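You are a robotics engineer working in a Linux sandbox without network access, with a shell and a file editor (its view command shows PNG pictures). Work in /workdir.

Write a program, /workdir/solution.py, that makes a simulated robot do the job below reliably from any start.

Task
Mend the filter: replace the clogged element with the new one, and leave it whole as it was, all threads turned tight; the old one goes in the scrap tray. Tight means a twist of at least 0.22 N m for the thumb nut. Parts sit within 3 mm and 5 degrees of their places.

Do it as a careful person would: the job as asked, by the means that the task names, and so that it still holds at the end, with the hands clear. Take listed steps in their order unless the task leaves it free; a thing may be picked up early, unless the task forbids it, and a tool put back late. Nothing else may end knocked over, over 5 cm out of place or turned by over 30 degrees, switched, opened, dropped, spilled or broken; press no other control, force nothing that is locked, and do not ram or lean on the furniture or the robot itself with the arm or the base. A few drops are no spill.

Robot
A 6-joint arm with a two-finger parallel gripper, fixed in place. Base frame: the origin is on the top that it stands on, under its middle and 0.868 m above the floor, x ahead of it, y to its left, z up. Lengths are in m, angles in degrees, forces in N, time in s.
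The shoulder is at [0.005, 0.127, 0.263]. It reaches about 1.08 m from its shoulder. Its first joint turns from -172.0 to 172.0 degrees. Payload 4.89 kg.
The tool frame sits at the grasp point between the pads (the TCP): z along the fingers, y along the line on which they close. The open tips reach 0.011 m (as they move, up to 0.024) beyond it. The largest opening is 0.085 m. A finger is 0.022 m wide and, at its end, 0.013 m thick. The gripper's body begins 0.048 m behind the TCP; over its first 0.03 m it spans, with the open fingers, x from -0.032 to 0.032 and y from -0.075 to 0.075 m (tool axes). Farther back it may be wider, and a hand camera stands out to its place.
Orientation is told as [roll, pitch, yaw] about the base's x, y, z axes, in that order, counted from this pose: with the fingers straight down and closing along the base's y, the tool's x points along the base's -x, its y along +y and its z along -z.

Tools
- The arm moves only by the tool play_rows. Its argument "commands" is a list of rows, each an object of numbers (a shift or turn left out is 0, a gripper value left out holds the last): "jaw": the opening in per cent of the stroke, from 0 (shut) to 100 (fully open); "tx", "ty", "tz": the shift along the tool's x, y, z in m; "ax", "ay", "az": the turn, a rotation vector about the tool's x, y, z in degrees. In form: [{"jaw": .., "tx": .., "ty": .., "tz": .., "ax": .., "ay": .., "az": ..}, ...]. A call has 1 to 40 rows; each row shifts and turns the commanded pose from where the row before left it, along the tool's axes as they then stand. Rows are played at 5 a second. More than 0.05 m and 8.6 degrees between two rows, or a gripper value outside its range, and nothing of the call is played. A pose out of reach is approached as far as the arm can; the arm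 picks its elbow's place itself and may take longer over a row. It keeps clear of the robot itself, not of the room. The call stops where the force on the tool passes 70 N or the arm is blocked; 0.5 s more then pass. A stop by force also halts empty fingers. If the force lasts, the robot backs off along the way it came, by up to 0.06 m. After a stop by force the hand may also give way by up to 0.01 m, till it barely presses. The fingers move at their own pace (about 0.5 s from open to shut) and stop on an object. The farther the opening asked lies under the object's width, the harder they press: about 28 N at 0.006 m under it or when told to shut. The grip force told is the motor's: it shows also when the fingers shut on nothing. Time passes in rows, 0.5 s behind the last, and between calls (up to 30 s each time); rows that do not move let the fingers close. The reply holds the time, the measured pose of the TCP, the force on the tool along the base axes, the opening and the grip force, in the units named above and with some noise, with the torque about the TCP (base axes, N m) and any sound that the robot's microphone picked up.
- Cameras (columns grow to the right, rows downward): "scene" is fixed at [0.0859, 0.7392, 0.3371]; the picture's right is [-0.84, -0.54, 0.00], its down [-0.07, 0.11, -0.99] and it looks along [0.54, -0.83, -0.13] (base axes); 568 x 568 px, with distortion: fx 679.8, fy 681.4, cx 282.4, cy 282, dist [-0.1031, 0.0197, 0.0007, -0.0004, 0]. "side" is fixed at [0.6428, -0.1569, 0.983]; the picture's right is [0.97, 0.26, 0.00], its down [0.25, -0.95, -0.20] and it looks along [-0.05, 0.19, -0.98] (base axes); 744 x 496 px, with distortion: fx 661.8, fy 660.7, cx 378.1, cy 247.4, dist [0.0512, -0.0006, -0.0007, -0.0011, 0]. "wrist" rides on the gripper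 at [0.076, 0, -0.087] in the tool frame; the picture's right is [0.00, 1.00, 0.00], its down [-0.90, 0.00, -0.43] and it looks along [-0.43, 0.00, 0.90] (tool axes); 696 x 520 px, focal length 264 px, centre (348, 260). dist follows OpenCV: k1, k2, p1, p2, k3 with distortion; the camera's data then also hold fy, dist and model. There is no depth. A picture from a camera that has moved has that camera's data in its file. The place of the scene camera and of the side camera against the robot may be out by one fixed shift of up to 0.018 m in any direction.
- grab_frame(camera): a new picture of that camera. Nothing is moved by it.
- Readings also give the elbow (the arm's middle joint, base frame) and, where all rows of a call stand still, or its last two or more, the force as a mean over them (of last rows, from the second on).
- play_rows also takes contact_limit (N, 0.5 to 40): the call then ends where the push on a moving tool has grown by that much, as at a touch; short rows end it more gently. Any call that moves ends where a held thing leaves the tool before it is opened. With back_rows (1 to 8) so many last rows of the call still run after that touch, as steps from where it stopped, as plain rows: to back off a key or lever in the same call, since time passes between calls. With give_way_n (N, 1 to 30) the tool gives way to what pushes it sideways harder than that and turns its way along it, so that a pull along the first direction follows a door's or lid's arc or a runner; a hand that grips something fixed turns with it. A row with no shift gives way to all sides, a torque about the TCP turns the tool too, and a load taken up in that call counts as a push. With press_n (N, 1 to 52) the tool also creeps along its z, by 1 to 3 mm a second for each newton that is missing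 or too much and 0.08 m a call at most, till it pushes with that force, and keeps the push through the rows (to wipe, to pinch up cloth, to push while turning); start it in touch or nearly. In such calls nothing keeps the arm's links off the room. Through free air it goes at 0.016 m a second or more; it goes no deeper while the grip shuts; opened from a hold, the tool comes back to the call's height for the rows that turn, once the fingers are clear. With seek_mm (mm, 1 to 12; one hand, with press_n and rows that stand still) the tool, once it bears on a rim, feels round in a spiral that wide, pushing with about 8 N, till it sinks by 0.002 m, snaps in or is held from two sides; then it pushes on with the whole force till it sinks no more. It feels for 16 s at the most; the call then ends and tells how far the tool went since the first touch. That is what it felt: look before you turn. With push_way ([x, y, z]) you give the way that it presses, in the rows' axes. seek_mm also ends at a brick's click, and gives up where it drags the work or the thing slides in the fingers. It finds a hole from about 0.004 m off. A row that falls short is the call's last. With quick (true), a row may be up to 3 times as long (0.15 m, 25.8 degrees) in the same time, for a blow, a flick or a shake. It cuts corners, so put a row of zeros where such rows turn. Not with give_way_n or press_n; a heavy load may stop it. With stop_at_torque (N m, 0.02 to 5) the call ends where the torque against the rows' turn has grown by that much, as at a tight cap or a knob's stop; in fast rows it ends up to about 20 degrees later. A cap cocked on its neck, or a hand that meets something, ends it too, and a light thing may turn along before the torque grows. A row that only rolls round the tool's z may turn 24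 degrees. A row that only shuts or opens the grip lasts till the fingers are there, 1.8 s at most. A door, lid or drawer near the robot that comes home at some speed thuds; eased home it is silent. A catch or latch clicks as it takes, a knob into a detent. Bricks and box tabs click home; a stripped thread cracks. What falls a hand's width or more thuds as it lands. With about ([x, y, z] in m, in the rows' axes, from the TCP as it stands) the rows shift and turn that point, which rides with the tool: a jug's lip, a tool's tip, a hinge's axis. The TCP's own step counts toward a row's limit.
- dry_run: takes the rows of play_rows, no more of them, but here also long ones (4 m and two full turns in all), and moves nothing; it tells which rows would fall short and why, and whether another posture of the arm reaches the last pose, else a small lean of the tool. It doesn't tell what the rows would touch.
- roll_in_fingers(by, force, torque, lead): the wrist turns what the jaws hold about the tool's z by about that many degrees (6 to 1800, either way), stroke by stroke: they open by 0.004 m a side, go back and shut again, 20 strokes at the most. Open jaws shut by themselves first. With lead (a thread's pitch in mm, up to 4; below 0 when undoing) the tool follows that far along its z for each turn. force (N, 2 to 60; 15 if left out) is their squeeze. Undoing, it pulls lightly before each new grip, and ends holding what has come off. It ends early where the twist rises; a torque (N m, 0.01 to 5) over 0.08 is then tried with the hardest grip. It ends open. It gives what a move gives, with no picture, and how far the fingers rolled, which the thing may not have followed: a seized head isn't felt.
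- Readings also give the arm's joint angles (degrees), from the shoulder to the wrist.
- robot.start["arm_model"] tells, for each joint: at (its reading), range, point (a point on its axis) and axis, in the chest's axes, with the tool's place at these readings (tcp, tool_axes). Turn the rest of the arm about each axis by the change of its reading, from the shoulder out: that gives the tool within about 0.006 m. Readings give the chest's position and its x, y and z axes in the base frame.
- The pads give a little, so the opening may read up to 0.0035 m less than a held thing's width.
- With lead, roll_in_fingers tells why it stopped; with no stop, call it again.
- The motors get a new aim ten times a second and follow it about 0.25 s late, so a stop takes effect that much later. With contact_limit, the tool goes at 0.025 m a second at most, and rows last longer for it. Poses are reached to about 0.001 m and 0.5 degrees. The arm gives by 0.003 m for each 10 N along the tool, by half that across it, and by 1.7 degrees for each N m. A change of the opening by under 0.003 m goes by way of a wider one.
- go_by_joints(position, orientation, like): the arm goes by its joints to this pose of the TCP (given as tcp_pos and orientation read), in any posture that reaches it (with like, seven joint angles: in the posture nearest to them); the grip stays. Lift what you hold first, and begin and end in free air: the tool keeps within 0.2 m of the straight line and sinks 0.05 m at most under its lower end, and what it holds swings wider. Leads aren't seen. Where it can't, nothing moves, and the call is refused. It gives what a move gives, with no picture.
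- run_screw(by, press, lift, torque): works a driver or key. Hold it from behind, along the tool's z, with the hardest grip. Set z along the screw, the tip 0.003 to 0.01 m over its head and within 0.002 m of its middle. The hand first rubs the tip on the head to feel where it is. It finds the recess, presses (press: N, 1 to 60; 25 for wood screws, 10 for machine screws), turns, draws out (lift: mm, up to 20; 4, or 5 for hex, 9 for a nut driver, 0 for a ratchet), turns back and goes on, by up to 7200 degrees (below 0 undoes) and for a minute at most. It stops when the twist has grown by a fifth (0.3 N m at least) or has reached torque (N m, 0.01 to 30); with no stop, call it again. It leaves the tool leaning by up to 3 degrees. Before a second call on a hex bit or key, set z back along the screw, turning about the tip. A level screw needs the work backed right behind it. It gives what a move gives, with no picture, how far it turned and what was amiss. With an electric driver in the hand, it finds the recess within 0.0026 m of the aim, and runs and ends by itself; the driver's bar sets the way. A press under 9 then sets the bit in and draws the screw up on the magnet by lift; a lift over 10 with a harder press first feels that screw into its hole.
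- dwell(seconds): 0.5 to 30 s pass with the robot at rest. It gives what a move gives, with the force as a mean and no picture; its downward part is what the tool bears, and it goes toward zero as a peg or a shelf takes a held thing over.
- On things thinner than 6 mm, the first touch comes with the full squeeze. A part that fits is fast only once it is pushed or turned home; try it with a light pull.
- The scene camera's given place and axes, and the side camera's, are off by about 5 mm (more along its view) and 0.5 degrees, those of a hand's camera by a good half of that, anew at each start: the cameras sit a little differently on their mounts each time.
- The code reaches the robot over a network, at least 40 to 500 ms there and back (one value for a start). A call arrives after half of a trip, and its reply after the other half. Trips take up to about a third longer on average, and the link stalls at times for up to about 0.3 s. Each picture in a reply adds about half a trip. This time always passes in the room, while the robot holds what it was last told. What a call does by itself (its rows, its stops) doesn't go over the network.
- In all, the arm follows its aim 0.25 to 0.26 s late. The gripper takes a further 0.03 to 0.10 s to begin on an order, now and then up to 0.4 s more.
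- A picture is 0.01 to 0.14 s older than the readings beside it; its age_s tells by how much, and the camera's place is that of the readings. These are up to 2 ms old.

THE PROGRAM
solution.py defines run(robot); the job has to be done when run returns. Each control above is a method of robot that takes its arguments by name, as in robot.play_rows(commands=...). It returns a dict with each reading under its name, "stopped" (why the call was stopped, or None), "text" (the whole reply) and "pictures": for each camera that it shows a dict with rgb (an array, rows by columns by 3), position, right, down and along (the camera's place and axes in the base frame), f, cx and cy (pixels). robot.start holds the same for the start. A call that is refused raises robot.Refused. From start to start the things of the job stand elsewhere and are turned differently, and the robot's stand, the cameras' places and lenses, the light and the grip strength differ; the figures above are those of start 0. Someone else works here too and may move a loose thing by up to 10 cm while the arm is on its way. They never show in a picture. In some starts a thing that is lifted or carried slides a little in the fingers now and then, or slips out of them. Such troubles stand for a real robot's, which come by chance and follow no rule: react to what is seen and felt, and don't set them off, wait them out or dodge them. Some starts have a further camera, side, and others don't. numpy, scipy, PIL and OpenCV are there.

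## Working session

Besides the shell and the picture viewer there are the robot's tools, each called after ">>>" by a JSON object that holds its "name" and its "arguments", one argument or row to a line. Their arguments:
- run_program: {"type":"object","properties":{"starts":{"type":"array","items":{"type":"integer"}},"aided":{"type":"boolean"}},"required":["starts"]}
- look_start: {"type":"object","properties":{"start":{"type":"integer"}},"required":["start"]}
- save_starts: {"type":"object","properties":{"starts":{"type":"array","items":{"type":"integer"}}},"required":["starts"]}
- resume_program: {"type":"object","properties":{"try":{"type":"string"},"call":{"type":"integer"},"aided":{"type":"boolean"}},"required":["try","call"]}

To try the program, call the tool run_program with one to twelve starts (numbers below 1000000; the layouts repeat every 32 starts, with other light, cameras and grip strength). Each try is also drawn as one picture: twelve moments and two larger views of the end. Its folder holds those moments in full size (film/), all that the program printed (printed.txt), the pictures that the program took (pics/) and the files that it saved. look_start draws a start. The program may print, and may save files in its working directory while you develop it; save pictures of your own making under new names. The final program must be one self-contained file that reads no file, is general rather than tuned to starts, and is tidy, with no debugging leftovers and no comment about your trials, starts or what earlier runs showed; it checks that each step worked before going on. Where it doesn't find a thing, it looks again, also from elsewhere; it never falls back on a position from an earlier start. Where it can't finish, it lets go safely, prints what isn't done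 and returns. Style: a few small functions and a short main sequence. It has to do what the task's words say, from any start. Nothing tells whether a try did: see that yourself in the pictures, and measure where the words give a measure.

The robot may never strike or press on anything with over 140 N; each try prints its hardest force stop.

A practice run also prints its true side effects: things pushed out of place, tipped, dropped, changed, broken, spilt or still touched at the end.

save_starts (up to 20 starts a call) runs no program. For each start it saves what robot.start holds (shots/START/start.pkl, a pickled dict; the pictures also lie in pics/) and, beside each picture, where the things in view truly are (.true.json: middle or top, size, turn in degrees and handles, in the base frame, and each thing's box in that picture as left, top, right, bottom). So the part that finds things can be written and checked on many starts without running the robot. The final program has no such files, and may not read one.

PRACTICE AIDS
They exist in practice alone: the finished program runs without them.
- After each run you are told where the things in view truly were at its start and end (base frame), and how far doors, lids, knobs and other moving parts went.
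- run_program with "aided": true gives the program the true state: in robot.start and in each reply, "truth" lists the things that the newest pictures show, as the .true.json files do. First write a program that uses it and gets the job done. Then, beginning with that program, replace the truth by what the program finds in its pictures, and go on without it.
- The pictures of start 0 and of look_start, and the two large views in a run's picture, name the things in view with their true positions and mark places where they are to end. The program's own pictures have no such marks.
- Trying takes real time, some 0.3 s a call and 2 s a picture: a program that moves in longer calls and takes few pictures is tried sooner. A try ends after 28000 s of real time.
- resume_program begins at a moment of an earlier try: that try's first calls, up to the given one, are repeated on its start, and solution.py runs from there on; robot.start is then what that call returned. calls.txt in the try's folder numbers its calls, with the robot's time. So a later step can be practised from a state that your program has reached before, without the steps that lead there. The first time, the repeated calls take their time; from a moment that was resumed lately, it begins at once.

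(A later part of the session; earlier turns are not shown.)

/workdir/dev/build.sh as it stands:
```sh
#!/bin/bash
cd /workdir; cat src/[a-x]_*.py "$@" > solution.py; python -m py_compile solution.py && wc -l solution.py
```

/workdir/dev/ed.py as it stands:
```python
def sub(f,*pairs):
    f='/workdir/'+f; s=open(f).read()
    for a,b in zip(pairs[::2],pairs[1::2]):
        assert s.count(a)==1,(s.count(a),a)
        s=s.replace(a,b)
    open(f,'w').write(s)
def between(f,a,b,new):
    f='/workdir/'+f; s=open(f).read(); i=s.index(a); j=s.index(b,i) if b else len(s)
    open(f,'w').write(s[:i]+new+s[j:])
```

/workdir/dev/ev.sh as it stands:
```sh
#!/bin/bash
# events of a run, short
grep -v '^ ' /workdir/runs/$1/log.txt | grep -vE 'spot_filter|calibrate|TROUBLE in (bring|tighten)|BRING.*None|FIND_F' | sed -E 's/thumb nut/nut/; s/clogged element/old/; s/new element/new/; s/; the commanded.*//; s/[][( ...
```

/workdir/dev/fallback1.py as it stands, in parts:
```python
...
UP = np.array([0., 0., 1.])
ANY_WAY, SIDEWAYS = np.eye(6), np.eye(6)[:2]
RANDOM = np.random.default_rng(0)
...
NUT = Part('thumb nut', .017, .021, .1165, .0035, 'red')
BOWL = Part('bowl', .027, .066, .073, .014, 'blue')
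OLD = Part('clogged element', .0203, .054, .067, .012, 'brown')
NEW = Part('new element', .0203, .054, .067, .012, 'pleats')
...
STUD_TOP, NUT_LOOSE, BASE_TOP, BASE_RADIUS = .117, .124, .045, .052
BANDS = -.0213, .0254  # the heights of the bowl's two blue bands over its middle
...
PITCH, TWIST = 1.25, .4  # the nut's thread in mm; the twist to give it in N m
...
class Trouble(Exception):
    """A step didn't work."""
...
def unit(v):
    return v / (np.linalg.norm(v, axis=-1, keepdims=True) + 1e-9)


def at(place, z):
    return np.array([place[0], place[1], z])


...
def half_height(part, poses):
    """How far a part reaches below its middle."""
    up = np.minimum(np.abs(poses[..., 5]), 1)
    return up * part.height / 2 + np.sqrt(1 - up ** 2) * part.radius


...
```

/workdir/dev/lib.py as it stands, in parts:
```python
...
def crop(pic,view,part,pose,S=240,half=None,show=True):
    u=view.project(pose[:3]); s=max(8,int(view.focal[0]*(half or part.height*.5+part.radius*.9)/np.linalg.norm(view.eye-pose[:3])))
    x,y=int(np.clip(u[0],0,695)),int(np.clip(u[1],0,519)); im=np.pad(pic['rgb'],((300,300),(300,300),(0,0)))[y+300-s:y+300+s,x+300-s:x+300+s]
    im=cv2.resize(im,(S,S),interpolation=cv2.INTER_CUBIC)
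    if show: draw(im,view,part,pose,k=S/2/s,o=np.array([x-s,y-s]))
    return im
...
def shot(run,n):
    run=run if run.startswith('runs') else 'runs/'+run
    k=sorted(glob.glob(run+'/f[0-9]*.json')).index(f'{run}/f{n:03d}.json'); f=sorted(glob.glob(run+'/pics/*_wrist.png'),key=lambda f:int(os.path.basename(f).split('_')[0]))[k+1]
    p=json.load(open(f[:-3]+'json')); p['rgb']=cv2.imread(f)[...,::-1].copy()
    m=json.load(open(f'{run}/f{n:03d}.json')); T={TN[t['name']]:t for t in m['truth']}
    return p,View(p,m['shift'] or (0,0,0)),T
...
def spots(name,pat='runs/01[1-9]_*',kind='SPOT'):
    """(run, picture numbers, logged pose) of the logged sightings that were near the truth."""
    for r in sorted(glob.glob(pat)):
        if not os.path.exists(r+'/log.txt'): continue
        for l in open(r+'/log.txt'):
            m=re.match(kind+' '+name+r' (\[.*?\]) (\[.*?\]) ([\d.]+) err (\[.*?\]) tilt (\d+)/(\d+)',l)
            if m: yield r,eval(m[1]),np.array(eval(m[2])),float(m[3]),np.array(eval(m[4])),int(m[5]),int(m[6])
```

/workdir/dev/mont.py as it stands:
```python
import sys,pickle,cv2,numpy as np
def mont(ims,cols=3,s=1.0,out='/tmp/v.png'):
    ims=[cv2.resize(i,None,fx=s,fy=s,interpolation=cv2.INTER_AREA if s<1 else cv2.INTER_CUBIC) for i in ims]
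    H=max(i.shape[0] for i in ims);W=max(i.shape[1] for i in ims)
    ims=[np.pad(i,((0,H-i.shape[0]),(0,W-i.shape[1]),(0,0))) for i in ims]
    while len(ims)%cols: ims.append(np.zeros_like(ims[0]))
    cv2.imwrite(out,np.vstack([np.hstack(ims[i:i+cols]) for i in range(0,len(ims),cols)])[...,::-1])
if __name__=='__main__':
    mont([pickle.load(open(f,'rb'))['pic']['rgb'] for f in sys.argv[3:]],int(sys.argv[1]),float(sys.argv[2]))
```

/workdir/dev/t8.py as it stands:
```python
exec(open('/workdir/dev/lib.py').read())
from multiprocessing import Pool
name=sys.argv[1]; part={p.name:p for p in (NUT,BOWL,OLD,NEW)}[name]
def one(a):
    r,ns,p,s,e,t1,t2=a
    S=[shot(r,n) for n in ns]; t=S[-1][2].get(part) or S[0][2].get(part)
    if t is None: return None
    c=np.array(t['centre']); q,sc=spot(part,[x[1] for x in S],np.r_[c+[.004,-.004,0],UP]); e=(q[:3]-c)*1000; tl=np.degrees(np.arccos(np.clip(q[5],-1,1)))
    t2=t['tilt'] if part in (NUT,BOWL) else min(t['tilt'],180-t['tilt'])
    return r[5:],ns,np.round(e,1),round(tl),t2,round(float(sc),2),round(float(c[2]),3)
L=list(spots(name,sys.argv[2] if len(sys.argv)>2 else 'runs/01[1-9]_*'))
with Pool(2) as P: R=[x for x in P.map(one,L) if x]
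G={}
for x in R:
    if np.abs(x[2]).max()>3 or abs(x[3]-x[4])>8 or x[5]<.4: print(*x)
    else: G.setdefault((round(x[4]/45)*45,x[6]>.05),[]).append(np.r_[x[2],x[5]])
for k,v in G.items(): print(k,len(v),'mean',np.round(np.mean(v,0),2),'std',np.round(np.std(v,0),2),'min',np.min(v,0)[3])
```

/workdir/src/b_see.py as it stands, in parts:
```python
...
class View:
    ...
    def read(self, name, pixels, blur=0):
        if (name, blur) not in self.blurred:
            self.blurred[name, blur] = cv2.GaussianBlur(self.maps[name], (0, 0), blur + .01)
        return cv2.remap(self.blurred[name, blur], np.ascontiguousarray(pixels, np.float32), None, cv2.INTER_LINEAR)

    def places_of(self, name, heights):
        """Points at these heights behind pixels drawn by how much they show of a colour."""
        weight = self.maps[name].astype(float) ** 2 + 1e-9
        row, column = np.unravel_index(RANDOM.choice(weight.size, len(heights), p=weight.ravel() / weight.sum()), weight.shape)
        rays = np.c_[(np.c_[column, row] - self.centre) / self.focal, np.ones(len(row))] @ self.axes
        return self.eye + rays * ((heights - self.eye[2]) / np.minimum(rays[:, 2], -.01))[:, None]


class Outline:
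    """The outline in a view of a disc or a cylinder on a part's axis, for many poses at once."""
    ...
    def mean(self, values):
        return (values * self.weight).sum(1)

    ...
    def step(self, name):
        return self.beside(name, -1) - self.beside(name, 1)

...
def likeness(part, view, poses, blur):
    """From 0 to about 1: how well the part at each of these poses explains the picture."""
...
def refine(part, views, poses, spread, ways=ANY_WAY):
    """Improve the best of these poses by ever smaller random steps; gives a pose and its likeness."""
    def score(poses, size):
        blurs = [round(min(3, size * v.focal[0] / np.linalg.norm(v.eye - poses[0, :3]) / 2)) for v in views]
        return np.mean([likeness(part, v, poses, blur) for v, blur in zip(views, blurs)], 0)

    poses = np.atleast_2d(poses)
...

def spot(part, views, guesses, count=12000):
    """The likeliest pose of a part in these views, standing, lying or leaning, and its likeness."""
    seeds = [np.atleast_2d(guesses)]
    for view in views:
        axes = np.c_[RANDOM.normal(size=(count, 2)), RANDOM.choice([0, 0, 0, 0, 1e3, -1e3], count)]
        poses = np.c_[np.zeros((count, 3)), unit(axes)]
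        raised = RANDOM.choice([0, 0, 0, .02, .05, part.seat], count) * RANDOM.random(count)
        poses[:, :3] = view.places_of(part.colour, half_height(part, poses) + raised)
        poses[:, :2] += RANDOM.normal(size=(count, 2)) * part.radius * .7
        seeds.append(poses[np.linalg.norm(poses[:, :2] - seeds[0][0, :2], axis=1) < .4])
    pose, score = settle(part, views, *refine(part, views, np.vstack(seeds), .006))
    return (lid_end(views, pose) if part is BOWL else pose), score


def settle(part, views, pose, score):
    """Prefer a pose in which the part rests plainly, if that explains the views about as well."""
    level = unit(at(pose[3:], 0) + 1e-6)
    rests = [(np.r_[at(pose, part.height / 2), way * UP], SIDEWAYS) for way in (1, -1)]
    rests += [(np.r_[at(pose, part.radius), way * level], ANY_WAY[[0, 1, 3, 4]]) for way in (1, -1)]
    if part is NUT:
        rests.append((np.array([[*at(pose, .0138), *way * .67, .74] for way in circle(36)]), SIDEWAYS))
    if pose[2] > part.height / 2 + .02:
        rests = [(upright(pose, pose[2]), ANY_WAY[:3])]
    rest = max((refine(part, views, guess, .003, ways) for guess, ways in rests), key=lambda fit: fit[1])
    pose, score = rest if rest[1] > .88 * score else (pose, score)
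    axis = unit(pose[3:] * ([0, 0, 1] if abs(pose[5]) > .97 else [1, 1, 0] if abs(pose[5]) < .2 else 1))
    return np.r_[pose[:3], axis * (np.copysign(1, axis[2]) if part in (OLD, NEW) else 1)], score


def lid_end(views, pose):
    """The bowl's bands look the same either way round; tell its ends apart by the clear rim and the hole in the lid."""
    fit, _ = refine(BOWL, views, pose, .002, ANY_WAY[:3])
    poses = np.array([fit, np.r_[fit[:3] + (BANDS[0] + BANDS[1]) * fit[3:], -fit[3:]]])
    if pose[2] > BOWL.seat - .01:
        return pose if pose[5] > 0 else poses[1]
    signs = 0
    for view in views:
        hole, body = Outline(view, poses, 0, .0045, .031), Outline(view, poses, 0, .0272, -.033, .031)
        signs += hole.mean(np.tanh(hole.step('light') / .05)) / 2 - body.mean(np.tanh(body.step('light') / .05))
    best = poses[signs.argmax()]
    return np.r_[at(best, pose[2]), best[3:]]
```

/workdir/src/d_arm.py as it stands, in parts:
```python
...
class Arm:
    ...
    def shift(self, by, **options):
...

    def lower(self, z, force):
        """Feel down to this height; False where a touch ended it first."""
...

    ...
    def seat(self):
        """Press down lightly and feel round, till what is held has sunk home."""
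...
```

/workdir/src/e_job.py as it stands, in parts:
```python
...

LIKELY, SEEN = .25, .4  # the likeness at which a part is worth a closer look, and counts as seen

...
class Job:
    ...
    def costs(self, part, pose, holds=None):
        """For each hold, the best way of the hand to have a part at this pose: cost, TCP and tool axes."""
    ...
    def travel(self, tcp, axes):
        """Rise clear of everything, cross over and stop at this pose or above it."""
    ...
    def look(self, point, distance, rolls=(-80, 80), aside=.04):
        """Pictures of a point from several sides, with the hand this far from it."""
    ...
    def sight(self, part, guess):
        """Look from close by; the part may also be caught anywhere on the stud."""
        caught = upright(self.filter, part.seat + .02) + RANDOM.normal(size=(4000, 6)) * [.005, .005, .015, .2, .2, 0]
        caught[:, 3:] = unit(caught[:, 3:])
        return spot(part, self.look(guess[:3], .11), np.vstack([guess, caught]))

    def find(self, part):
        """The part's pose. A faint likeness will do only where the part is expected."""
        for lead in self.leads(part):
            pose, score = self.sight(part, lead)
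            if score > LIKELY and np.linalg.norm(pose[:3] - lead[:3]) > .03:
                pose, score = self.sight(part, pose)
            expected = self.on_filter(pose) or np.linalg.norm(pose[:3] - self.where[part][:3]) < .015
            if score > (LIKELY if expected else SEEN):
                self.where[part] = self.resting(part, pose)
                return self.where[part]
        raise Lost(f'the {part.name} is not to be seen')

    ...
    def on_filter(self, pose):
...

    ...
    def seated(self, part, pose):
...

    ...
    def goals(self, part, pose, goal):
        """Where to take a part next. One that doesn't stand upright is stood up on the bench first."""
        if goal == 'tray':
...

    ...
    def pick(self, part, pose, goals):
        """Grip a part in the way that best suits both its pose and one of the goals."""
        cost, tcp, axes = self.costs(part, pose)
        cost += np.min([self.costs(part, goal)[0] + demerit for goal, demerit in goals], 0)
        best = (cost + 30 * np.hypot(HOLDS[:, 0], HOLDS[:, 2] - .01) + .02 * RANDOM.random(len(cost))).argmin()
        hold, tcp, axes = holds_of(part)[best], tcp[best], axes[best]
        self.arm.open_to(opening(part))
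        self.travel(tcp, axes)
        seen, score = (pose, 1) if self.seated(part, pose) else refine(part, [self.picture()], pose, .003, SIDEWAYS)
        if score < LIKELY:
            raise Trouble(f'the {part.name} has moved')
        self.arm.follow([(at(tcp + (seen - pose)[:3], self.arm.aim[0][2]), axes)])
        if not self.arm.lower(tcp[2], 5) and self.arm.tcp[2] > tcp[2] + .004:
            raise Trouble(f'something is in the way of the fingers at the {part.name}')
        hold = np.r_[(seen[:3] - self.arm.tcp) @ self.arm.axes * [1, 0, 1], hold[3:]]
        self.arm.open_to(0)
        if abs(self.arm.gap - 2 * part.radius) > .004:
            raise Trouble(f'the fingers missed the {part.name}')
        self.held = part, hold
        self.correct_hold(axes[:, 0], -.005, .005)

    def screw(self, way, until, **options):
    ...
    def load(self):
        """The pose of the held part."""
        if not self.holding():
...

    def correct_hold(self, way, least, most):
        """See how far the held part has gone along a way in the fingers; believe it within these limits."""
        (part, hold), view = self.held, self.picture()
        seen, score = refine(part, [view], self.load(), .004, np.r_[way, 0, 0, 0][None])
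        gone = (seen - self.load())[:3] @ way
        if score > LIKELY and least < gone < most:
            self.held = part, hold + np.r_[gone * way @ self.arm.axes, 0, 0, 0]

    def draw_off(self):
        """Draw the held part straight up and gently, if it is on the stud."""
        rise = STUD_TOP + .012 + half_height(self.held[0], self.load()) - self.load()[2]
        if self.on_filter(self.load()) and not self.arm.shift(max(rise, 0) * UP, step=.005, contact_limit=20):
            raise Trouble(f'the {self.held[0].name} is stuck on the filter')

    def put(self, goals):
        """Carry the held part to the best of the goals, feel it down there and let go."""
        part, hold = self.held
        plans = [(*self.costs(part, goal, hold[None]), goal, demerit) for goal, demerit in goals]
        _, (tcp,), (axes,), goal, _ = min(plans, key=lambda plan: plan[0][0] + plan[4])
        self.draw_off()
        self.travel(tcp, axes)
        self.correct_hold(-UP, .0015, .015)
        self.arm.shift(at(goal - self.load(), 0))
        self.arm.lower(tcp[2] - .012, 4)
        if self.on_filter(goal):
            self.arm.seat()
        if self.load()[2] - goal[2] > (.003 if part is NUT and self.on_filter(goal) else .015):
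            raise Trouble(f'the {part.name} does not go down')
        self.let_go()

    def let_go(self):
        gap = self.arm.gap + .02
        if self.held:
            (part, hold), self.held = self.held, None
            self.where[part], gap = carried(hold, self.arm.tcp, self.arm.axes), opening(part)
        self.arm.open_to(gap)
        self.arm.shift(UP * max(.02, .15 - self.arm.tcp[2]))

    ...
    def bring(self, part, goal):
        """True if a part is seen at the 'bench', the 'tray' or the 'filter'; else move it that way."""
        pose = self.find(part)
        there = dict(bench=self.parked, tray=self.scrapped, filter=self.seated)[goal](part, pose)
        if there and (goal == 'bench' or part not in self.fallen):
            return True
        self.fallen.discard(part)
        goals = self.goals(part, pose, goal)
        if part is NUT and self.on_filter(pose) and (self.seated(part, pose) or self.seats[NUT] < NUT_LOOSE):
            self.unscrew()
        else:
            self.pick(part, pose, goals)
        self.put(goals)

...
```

```bash
cd /workdir; cat > /tmp/e.py <<'E'
import sys; sys.path.insert(0,'dev')
from ed import *
f='src/b_see.py'
sub(f,"""        return np.mean([likeness(part, v, poses, blur) for v, blur in zip(views, blurs)], 0)
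""","""        sunk = np.clip(half_height(part, poses) - poses[:, 2] - .006, 0, .01) / .01
        return np.mean([likeness(part, v, poses, blur) for v, blur in zip(views, blurs)], 0) * (1 - sunk)
""",
"def spot(part, views, guesses, count=12000):","def spot(part, views, guesses, reach=.4, count=12000):",
"seeds[0][0, :2], axis=1) < .4","seeds[0][0, :2], axis=1) < reach",
"""    if pose[2] > part.height / 2 + .02:
        rests""","""    raised = pose[2] > part.height / 2 + .02
    if raised:
        rests""",
"if abs(pose[5]) > .97 else","if abs(pose[5]) > (.99 if raised else .97) else")
between(f,"def lid_end(",None,'''def end_for_end(pose):
    """The other pose of the bowl that puts its bands in the same places."""
    return np.r_[pose[:3] + sum(BANDS) * pose[3:], -pose[3:]]


def lid_end(views, pose):
    """Tell the bowl's ends apart by its clear rim and the hole in its lid; on the filter the lid is up."""
    if pose[2] > BOWL.seat - .01:
        return pose if pose[5] > 0 else end_for_end(pose)
    fit, _ = refine(BOWL, views, pose, .002, ANY_WAY[:3])
    poses, signs = np.array([fit, end_for_end(fit)]), 0
    for view in views:
        hole, body = Outline(view, poses, 0, .0045, .031), Outline(view, poses, 0, .0272, -.033, .031)
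        signs += hole.mean(np.tanh(hole.step('light') / .05)) / 2 - body.mean(np.tanh(body.step('light') / .05))
    best = poses[signs.argmax()]
    return np.r_[at(best, pose[2]), best[3:]]
''')
f='src/e_job.py'
sub(f,"LIKELY, SEEN = .25, .4  # the likeness at which a part is worth a closer look, and counts as seen",
"FAINT, LIKELY, SEEN = .18, .25, .4  # likenesses: enough on the filter, worth a closer look, enough anywhere",
"""        return spot(part, self.look(guess[:3], .11), np.vstack([guess, caught]))
""","""        pose, score = spot(part, self.look(guess[:3], .11), np.vstack([guess, caught]), reach=.15)
        if part is BOWL and part not in self.fallen and pose[3:] @ self.where[part][3:] < -.7:
            pose = end_for_end(pose)  # it is still the way round that it was left
        return pose, score
""",
"""            expected = self.on_filter(pose) or np.linalg.norm(pose[:3] - self.where[part][:3]) < .015
            if score > (LIKELY if expected else SEEN):
""","""            unmoved = np.linalg.norm(pose[:3] - self.where[part][:3]) < .015
            if score > (FAINT if self.on_filter(pose) else LIKELY if unmoved else SEEN):
""",
"(pose, 1) if self.seated(part, pose) else refine","(pose, 1) if self.on_filter(pose) else refine",
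"""        self.correct_hold(axes[:, 0], -.005, .005)
""","""        if self.on_filter(goals[0][0]):
            self.correct_hold(axes[:, 0], -.005, .005)
""",
"if score > LIKELY and least < gone","if score > SEEN and least < gone",
"if part is NUT and self.on_filter(pose) and (self.seated(part, pose) or self.seats[NUT] < NUT_LOOSE):","if part is NUT and self.on_filter(pose) and self.seats[NUT] < NUT_LOOSE:",
"""            raise Trouble(f'the {self.held[0].name} is stuck on the filter')
""","""            if self.held[0] is NUT:
                self.seats[NUT] = NUT_LOOSE - PITCH / 1000  # its thread has caught
            raise Trouble(f'the {self.held[0].name} is stuck on the filter')
""")
between(f,"    def put(self, goals):","    def let_go(",'''    def insert(self, goal):
        """Feel the held part down over the stud, and check that it has gone home."""
        self.correct_hold(-UP, .0015, .015)
        self.arm.shift(at(goal - self.load(), 0))
        self.arm.lower(self.arm.tcp[2] + (goal - self.load())[2] - .012, 4)
        self.arm.seat()
        (part, hold), short = self.held, (self.load() - goal)[2]
        if part is BOWL and short > OLD.height - .01:
            self.held = part, hold * [1, 1, 1, -1, -1, -1]  # it stands on the element, so its lid is down
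        if short > (.003 if part is NUT else .015):
            raise Trouble(f'the {part.name} does not go down')

    def put(self, goals):
        """Carry the held part to the best of the goals, feel it down there and let go."""
        part, hold = self.held
        plans = [(*self.costs(part, goal, hold[None]), goal, demerit) for goal, demerit in goals]
        _, (tcp,), (axes,), goal, _ = min(plans, key=lambda plan: plan[0][0] + plan[4])
        self.draw_off()
        self.travel(tcp, axes)
        if self.on_filter(goal):
            self.insert(goal)
        elif not self.arm.lower(tcp[2] - .012, 4) and (self.load() - goal)[2] > .015:
            raise Trouble(f'something is in the way of the {part.name}')
        self.let_go()

''')
E
python /tmp/e.py; dev/build.sh dev/harness.py dev/drop2.py; for p in bowl 'new element' 'clogged element' 'thumb nut'; do echo $p; OMP_NUM_THREADS=1 python dev/t8.py "$p" 'runs/027_start15[1256]' | cut -c1-120; done
```

```text
956 solution.py
bowl
027_start151 [42, 44] [-0.  -0.9  0.3] 0 0 0.33 0.073
027_start151 [60, 62] [  5.4 -74.2 -43.3] 109 13 0.14 0.089
027_start151 [64, 66] [ -7.6 -70.7 -60.1] 77 13 0.22 0.089
027_start151 [74, 76] [0.6 0.2 0.3] 11 13 0.34 0.089
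027_start151 [84, 86] [ -1.4 -61.9 -62. ] 90 13 0.17 0.089
027_start151 [94, 96] [ -0.6 -59.8 -62. ] 90 13 0.18 0.089
027_start151 [104, 106] [  0.  -60.3 -62. ] 90 13 0.17 0.089
027_start151 [114, 116] [-0.2 -0.5  1. ] 12 13 0.31 0.089
027_start151 [124, 126] [  0.  -58.9 -62. ] 90 13 0.18 0.089
027_start151 [134, 136] [ 0.  -2.2  1.1] 14 13 0.33 0.089
027_start152 [42, 44] [-0.6  1.2 -0.7] 0 0 0.35 0.073
027_start155 [76, 78] [-0.9  1.  -1.8] 0 0 0.29 0.073
027_start155 [140, 142] [-0.7 -0.7 -2.3] 0 180 0.42 0.033
027_start155 [191, 193] [-0.6  0.2  0. ] 0 180 0.55 0.033
027_start155 [263, 265] [-0.2  0.8  2.1] 0 180 0.62 0.033
027_start155 [287, 289] [-0.3  0.5 -1.9] 0 180 0.67 0.033
027_start155 [359, 361] [0.1 0.1 0. ] 0 180 0.42 0.033
027_start155 [383, 385] [ 0.8 -1.1  0. ] 0 180 0.55 0.033
027_start156 [97, 99] [-1.3  1.  -2.5] 0 0 0.37 0.073
027_start156 [115, 117] [-1.4  0.4 -0.8] 17 13 0.24 0.089
027_start156 [119, 121] [ 49.   13.8 -63.4] 90 13 0.15 0.089
027_start156 [123, 125] [ 0.3  0.  -3.7] 12 13 0.24 0.089
027_start156 [131, 133] [178.8 298.  -44.3] 90 13 0.21 0.089
027_start156 [135, 137] [ 0.7  3.3 -4.6] 90 13 0.2 0.089
027_start156 [139, 141] [197.7 311.9 -60.3] 90 13 0.23 0.089
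(0, False) 4 mean [-0.43  0.18  0.    0.66] std [0.29 0.5  0.   0.06] min 0.58
(0, True) 3 mean [ 0.73 -0.6  -1.43  0.42] std [1.28 0.49 0.62 0.03] min 0.4
(90, False) 3 mean [ 0.5   0.73 -1.    0.86] std [1.02 1.6  0.   0.03] min 0.81
new element
027_start152 [146, 148] [-1.2  3.1  0.3] 90 90 0.8 0.02
027_start155 [187, 189] [ -0.4  22.4 -38. ] 90 0 0.59 0.067
(0, False) 8 mean [0.19 0.41 0.26 0.82] std [0.48 0.84 0.69 0.16] min 0.49
(0, True) 2 mean [-0.65  1.1   1.25  0.8 ] std [0.25 0.2  0.05 0.01] min 0.79
(90, False) 5 mean [ 0.7   0.   -0.1   0.83] std [0.86 1.45 0.8  0.06] min 0.74
clogged element
027_start151 [157, 159] [ 1.3 -0.1 -3.4] 0 0 0.65 0.067
027_start151 [198, 200] [ 2.5 -2.9 -1.2] 0 0 0.37 0.031
027_start151 [287, 289] [ 0.7 -0.1  2.7] 0 0 0.36 0.031
(0, True) 4 mean [ 0.3   0.45 -0.6   0.6 ] std [0.28 0.5  0.32 0.04] min 0.55
(0, False) 3 mean [0.27 0.43 0.67 0.5 ] std [0.21 0.17 0.31 0.04] min 0.44
thumb nut
027_start155 [38, 40] [ 0.4  0.7 -4.1] 0 0 0.91 0.124
(0, True) 10 mean [-0.1   0.29 -0.34  0.92] std [0.39 1.07 1.23 0.04] min 0.87
(0, False) 6 mean [-0.32  0.05 -0.5   0.83] std [0.63 0.59 0.   0.05] min 0.76
(180, False) 4 mean [ 0.82 -0.45 -0.5   0.7 ] std [0.52 0.4  0.   0.01] min 0.69
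(90, False) 1 mean [ 0.2  -1.1   0.    0.68] std [0. 0. 0. 0.] min 0.68
```

```bash
cd /workdir; grep -F '[187, 189]' runs/027_start155/log.txt; cat > /tmp/a.py <<'E'
exec(open('/workdir/dev/lib.py').read())
ims=[]
for run,n,part in (('027_start155',187,NEW),('027_start155',189,NEW),('027_start155',263,BOWL),('027_start155',265,BOWL),('027_start155',140,BOWL),('027_start155',142,BOWL)):
    p,v,T=shot(run,n); c=np.array(T[part]['centre']); ims.append(crop(p,v,part,np.r_[c,UP],S=300,show=False))
r,ns,*_=[a for a in spots('bowl','runs/027_start154') if a[2][2]<.04][0]
for n in ns:
    p,v,T=shot(r,n); c=np.array(T[BOWL]['centre']); ims.append(crop(p,v,BOWL,np.r_[c,UP],S=300,show=False))
cv2.imwrite('/tmp/v.png',np.vstack([np.hstack(ims[:4]),np.hstack(ims[4:])])[...,::-1])
E
python /tmp/a.py
```

```text
SPOT new element [187, 189] [0.415, -0.434, 0.069, 0.0, 0.0, 1.0] 0.57 err [1.7, 0.8, 2.0] tilt 0/0 3s
```

View /tmp/v.png

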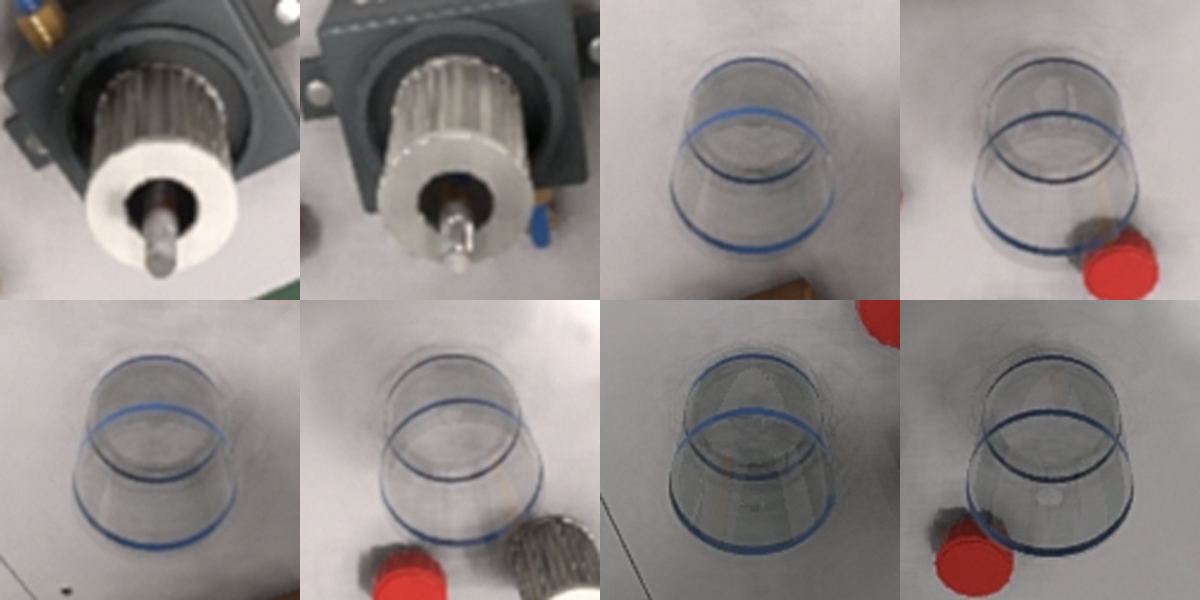

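```bash
cd /workdir; cat > /tmp/e.py <<'E'
import sys; sys.path.insert(0,'dev')
from ed import *
between('src/b_see.py',"def spot(part,","def settle(",'''def spot(part, views, guesses, reach=.4, trust=1, count=12000):
    """The likeliest pose of a part, at one of the guesses or anywhere within reach of the first, and its likeness."""
    seeds = [np.atleast_2d(guesses)]
    for view in views:
        axes = np.c_[RANDOM.normal(size=(count, 2)), RANDOM.choice([0, 0, 0, 0, 1e3, -1e3], count)]
        poses = np.c_[np.zeros((count, 3)), unit(axes)]
        raised = RANDOM.choice([0, 0, 0, .02, .05, part.seat], count) * RANDOM.random(count)
        poses[:, :3] = view.places_of(part.colour, half_height(part, poses) + raised)
        poses[:, :2] += RANDOM.normal(size=(count, 2)) * part.radius * .7
        seeds.append(poses[np.linalg.norm(poses[:, :2] - seeds[0][0, :2], axis=1) < reach])
    guessed, found = refine(part, views, seeds[0], .006), refine(part, views, np.vstack(seeds), .006)
    pose, score = settle(part, views, *(guessed if guessed[1] * trust > found[1] else found))
    return (lid_end(views, pose) if part is BOWL else pose), score


''')
sub('src/e_job.py',"np.vstack([guess, caught]), reach=.15)","np.vstack([guess, caught]),\n                           reach=.15, trust=1.3 if self.on_filter(guess) else 1)")
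E
python /tmp/e.py; dev/build.sh dev/harness.py dev/drop2.py
```

```text
958 solution.py
```

>>> {"name": "run_program", "arguments": {
  "starts": [155,156],
  "aided": true
}}

```text
start 155: the program ran to its end; ended at 875 s after 226 calls; force stops 0; side effects: none; picture: runs/028_start155/film.png
truly, at the start (base frame, m): element middle [0.305, -0.341, 0.027], turned -53.0 degrees; filter bowl middle [0.414, -0.435, 0.073], turned 135.0 degrees; thumb nut middle [0.414, -0.435, 0.116], turned 135.0 degrees; clogged element middle [0.414, -0.435, 0.067], turned 135.0 degrees; scrap tray top [0.537, -0.552, 0.004], turned 135.0 degrees
truly, at the end (base frame, m): element middle [0.414, -0.435, 0.067], turned -68.0 degrees; filter bowl middle [0.414, -0.435, 0.073], turned 37.0 degrees; thumb nut middle [0.414, -0.435, 0.116], turned 117.0 degrees; clogged element middle [0.54, -0.549, 0.031], turned 135.0 degrees; scrap tray top [0.537, -0.552, 0.004], turned 135.0 degrees; scrap tray middle [0.537, -0.552, 0.011], turned 135.0 degrees; engraved plate middle [0.378, -0.732, 0.008], turned 136.0 degrees; outfeed tray middle [0.325, -0.679, 0.007], turned 135.0 degrees; black plate middle [0.471, -0.824, 0.008], turned 135.0 degrees; chip brush middle [0.198, -0.587, 0.008], turned -135.0 degrees; black plate middle [0.523, -0.877, 0.008], turned 133.0 degrees; infeed tray middle [0.523, -0.877, 0.007], turned 135.0 degrees; top tool cabinet drawer middle [0.406, -0.464, -0.169], slid to 0.0 (shut 0.0, open 0.375); black plate middle [0.576, -0.93, 0.008], turned 136.0 degrees; sanding block middle [0.12, -0.445, 0.015], turned 139.0 degrees; engraving bit middle [0.182, -0.833, 0.032], turned 135.0 degrees
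truly, parts that move: top tool cabinet drawer slides from 0 (shut) to 375 (open) mm: 0 at the start, 0 to 0 on the way, 0 at the end; bench scale tare button slides from 0 (shut) to 2 (open) mm: -0 at the start, -0 to -0 on the way, -0 at the end
Trying again: the held thing left the tool
Trying again: the held thing left the tool
The filter is mended.

start 156: the program ran to its end; ended at 1126 s after 330 calls; force stops 0; side effects: none; picture: runs/028_start156/film.png
truly, at the start (base frame, m): element middle [0.05, 0.567, 0.027], turned -26.0 degrees; filter bowl middle [0.015, 0.7, 0.073], turned -90.0 degrees; thumb nut middle [0.015, 0.7, 0.116], turned -90.0 degrees; clogged element middle [0.015, 0.7, 0.067], turned -90.0 degrees; scrap tray top [0.01, 0.87, 0.004], turned -90.0 degrees; gauge lift lever middle [0.421, 0.492, 0.148], turned to -0.0 degrees (shut 0.0, open 50.0); gauge plunger middle [0.44, 0.54, 0.069], slid to -0.0 (shut 0.0, open 0.026); sanding block middle [0.23, 0.5, 0.015], turned -86.0 degrees; sponge middle [0.23, 0.34, 0.016]; chip brush middle [0.275, 0.655, 0.008], turned 0.0 degrees; bench scale tare button middle [0.374, 0.265, 0.019], slid to -0.0 (shut 0.0, open 0.002); bench scale middle [0.46, 0.32, 0.009], turned -90.0 degrees; engraving bit middle [0.46, 0.754, 0.032], turned -90.0 degrees
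truly, at the end (base frame, m): element middle [0.015, 0.7, 0.067], turned -17.0 degrees; filter bowl middle [0.016, 0.7, 0.073], turned -14.0 degrees; thumb nut middle [0.015, 0.7, 0.116], turned -139.0 degrees; clogged element middle [0.014, 0.867, 0.031], turned -90.0 degrees; scrap tray top [0.01, 0.87, 0.004], turned -90.0 degrees; scrap tray middle [0.01, 0.87, 0.011], turned -90.0 degrees; engraved plate middle [0.25, 0.885, 0.008], turned -89.0 degrees; outfeed tray middle [0.25, 0.81, 0.007], turned -90.0 degrees; black plate middle [0.25, 1.016, 0.008], turned -90.0 degrees; top tool cabinet drawer middle [0.042, 0.715, -0.169], slid to 0.0 (shut 0.0, open 0.375); black plate middle [0.25, 1.09, 0.008], turned -92.0 degrees; infeed tray middle [0.25, 1.09, 0.007], turned -90.0 degrees; chip brush middle [0.275, 0.655, 0.008], turned -1.0 degrees; black plate middle [0.25, 1.165, 0.008], turned -89.0 degrees
truly, parts that move: gauge lift lever turns from 0 (shut) to 50 (open) degrees: -0 at the start, -0 to -0 on the way, -0 at the end; gauge plunger slides from 0 (shut) to 26 (open) mm: -0 at the start, -0 to -0 on the way, -0 at the end; bench scale tare button slides from 0 (shut) to 2 (open) mm: -0 at the start, -0 to -0 on the way, -0 at the end; top tool cabinet drawer slides from 0 (shut) to 375 (open) mm: 0 at the start, 0 to 0 on the way, 0 at the end; second tool cabinet drawer slides from 0 (shut) to 375 (open) mm: 0 at the start, 0 to 0 on the way, 0 at the end
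Trying again: the held thing left the tool
Trying again: the held thing left the tool
Trying again: the bowl does not go down
Trying again: the bowl has moved
Trying again: the bowl does not go down
The filter is mended.
```

```bash
cd /workdir && dev/ev.sh 028_start156 200 | head -120
```

```text
SPOT new 14 16 .051 .568 .027 0 0 1.0 .79 err .7 .5 0 tilt 0/0 5s
SURVEY .016 .701 0 shift .3 .7 2.6 err 1.5 .7 .5 tilt 0/0
SPOT nut 18 20 .015 .7 .114 0 0 1.0 .91 err 0 -.2 -2.1 tilt 0/0 5s
UNSCREW None
DROPPED travel 12 .066 .651 .106
TROUBLE in put the held thing left the tool
SPOT nut 38 40 .162 .533 .017 -.991 -.135 0 .72 err .5 1.2 0 tilt 90/90 6s
SPOT nut 42 44 .163 .532 .017 -.989 -.148 0 .73 err .6 .2 0 tilt 90/90 6s
FIT pick nut 47 -.8 .6 0 .88 err -.2 .8 0 tilt 90/90
PICK nut .1 -40.3 8.4 hold -.003 0 .02 .766 0 -.643 err -.3 -.7 -.2 tilt 90/90
PUT .12 .533 .012 .002 0 1.0 0 50.0 30.1
SPOT nut 57 59 .119 .533 .01 0 0 1.0 .86 err .4 .5 -.5 tilt 0/0 6s
BRING nut bench True
SPOT bowl 61 63 .017 .701 .071 0 0 1.0 .36 err 1.6 1.3 -2.1 tilt 0/0 2s
PICK bowl .1 .2 90.0 hold -.001 0 .023 0 0 -1.0 err -.7 .7 .2 tilt 0/0
PUT .113 .621 .034 0 0 1.0 0 -.1 75.0
SPOT bowl 76 78 .113 .62 .033 0 0 1.0 .69 err 1.1 -.3 0 tilt 0/0 3s
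BRING bowl bench True
SPOT old 80 82 .015 .7 .066 0 0 1.0 .74 err 0 -.2 -.7 tilt 0/0 3s
PICK old -.1 -.1 90.2 hold .001 0 .022 0 0 -1.0 err -.3 .7 .4 tilt 0/0
DROPPED travel 0 .016 .748 .197
TROUBLE in put the held thing left the tool
SPOT old 98 100 .017 .7 .063 0 0 1.0 .68 err 1.2 .3 -3.6 tilt 0/0 4s
SPOT old 102 104 .016 .701 .066 0 0 1.0 .6 err .3 1.0 -.8 tilt 0/0 4s
PICK old .5 0 90.1 hold -.001 0 .023 0 0 -1.0 err .3 0 0 tilt 0/2
PUT .015 .867 .03 -.002 -.002 1.0 -.1 -.1 90.1
SPOT old 118 120 .015 .868 .03 0 0 1.0 .44 err .6 1.3 -.5 tilt 0/0 5s
BRING old tray True
SPOT new 123 125 .05 .567 .027 0 0 1.0 .81 err -.3 .2 0 tilt 0/0 6s
FIT pick new 128 .8 .5 0 .99 err .5 .8 0 tilt 0/0
FIT correct_hold new 132 0 0 0 .71 err .8 -1.7 .1 tilt 0/0
PICK new 0 -.2 75.1 hold .002 0 .022 0 0 -1.0 err .8 -1.7 .1 tilt 0/0
FIT correct_hold new 134 0 0 .6 .85 err 0 -.6 1.3 tilt 0/0
PUT .015 .698 .068 -.009 -.018 1.0 -.5 -1.0 90.4
SPOT new 142 144 .015 .7 .067 0 0 1.0 .56 err 0 -.4 .3 tilt 0/0 4s
BRING new filter True
SPOT bowl 146 148 .112 .619 .033 0 0 1.0 .74 err .2 -.6 0 tilt 0/0 4s
FIT pick bowl 151 .6 .8 0 .85 err .8 .2 0 tilt 0/0
FIT correct_hold bowl 155 -.3 -1.3 0 .66 err -.3 0 .4 tilt 0/0
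PICK bowl .1 .2 75.1 hold .002 0 .024 0 0 -1.0 err -.3 0 .4 tilt 0/0
FIT correct_hold bowl 157 0 0 .3 .57 err -1.5 -.5 .7 tilt 0/0
TROUBLE in put the bowl does not go down
PUT .112 .622 .034 .008 -.002 -1.0 -.5 -.1 75.1
SPOT bowl 168 170 .111 .622 .033 0 0 1.0 .57 err -.7 .7 0 tilt 0/0 3s
FIT pick bowl 173 4.5 4.7 0 .54 err 3.8 5.4 0 tilt 180/0
PICK bowl -.1 -49.9 74.8 hold -.011 0 .002 .766 0 .643 err 1.0 5.8 .2 tilt 180/0
PUT .112 .622 .023 .003 -1.0 -.003 .1 39.6 90.4
SPOT bowl 183 185 .118 .622 .027 .012 1.0 0 .88 err .7 -.3 -1.0 tilt 90/90 5s
FIT pick bowl 188 .1 3.6 0 .21 err .9 7.4 -1.0 tilt 90/90
TROUBLE in pick the bowl has moved
SPOT bowl 193 195 .116 .621 .027 .001 1.0 0 .85 err -1.0 -.8 -1.0 tilt 90/90 4s
FIT pick bowl 198 2.3 3.8 0 .36 err 1.4 7.1 -1.0 tilt 90/90
PICK bowl .4 -49.8 89.8 hold -.01 0 .021 .643 0 -.766 err .3 7.4 1.4 tilt 90/90
PUT .112 .622 .026 0 .002 1.0 0 39.9 75.1
SPOT bowl 208 210 .113 .621 .033 0 0 1.0 .7 err 1.0 .1 0 tilt 0/180 3s
FIT pick bowl 213 -.4 -.1 0 .75 err .6 0 0 tilt 0/180
FIT correct_hold bowl 217 -.7 -2.5 0 .4 err .3 -2.4 .4 tilt 0/180
PICK bowl 0 .2 74.9 hold .002 0 .023 0 0 -1.0 err .3 -2.4 .4 tilt 0/180
FIT correct_hold bowl 219 0 0 -1.0 .45 err .4 -1.6 .2 tilt 0/180
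TROUBLE in put the bowl does not go down
PUT .112 .621 .034 0 0 -1.0 0 -.1 74.9
SPOT bowl 230 232 .113 .622 .033 0 0 1.0 .73 err .9 0 0 tilt 0/180 4s
FIT pick bowl 235 1.1 3.1 0 1.0 err 2.0 3.1 0 tilt 180/180
PICK bowl -.1 -49.9 75.0 hold -.009 0 .003 .766 0 .643 err -.2 2.2 1.7 tilt 180/180
PUT .114 .622 .025 .001 -1.0 -.003 .1 39.7 90.1
SPOT bowl 245 247 .081 .618 .027 .013 1.0 0 .81 err -.7 -2.9 -1.0 tilt 90/90 4s
SPOT bowl 249 251 .082 .618 .027 .008 1.0 0 .82 err 0 -3.3 -1.0 tilt 90/90 5s
FIT pick bowl 254 1.6 2.6 0 .69 err 1.6 3.4 -1.0 tilt 90/90
PICK bowl -.2 -40.0 89.6 hold -.012 0 .02 .766 0 -.643 err .9 2.3 -.5 tilt 90/90
PUT .114 .619 .031 -.002 .001 1.0 -.3 49.7 74.8
SPOT bowl 264 266 .114 .62 .033 0 0 1.0 .67 err .5 .1 0 tilt 0/0 4s
FIT pick bowl 269 .2 -.7 0 .82 err .7 -.6 0 tilt 0/0
FIT correct_hold bowl 273 0 0 0 .68 err .3 .1 .1 tilt 0/0
PICK bowl .2 .1 75.0 hold .001 0 .025 0 0 -1.0 err .3 .1 .1 tilt 0/0
FIT correct_hold bowl 275 0 0 .3 .64 err -.9 -.7 .5 tilt 0/0
PUT .016 .699 .074 .003 0 1.0 .1 0 89.9
SPOT bowl 283 285 .017 .7 .071 0 0 1.0 .47 err 1.3 .4 -2.0 tilt 0/0 2s
BRING bowl filter True
SPOT nut 287 289 .12 .533 .01 0 0 1.0 .9 err 1.4 .9 -.5 tilt 0/0 8s
FIT pick nut 292 -1.3 -1.6 0 .92 err 0 -.7 -.5 tilt 0/0
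FIT correct_hold nut 296 .4 .7 0 .67 err -1.1 .8 -.5 tilt 0/5
PICK nut -.1 .1 60.2 hold -.001 0 .016 0 0 -1.0 err -1.1 .8 -.5 tilt 0/5
FIT correct_hold nut 298 0 0 .1 .69 err .8 -.4 -1.5 tilt 0/5
PUT .015 .7 .123 0 -.003 1.0 0 -.2 90.1
TIGHTEN False
SPOT nut 306 308 .015 .699 .125 0 0 1.0 .95 err -.2 -.9 .7 tilt 0/0 6s
BRING nut filter True
SPOT nut 321 323 .015 .7 .116 0 0 1.0 .94 err -.2 -.1 -.4 tilt 0/0 5s
TIGHTEN True
SPOT old 325 327 .014 .868 .031 0 0 1.0 .51 err .4 .7 .3 tilt 0/0 4s
BRING old tray True
```

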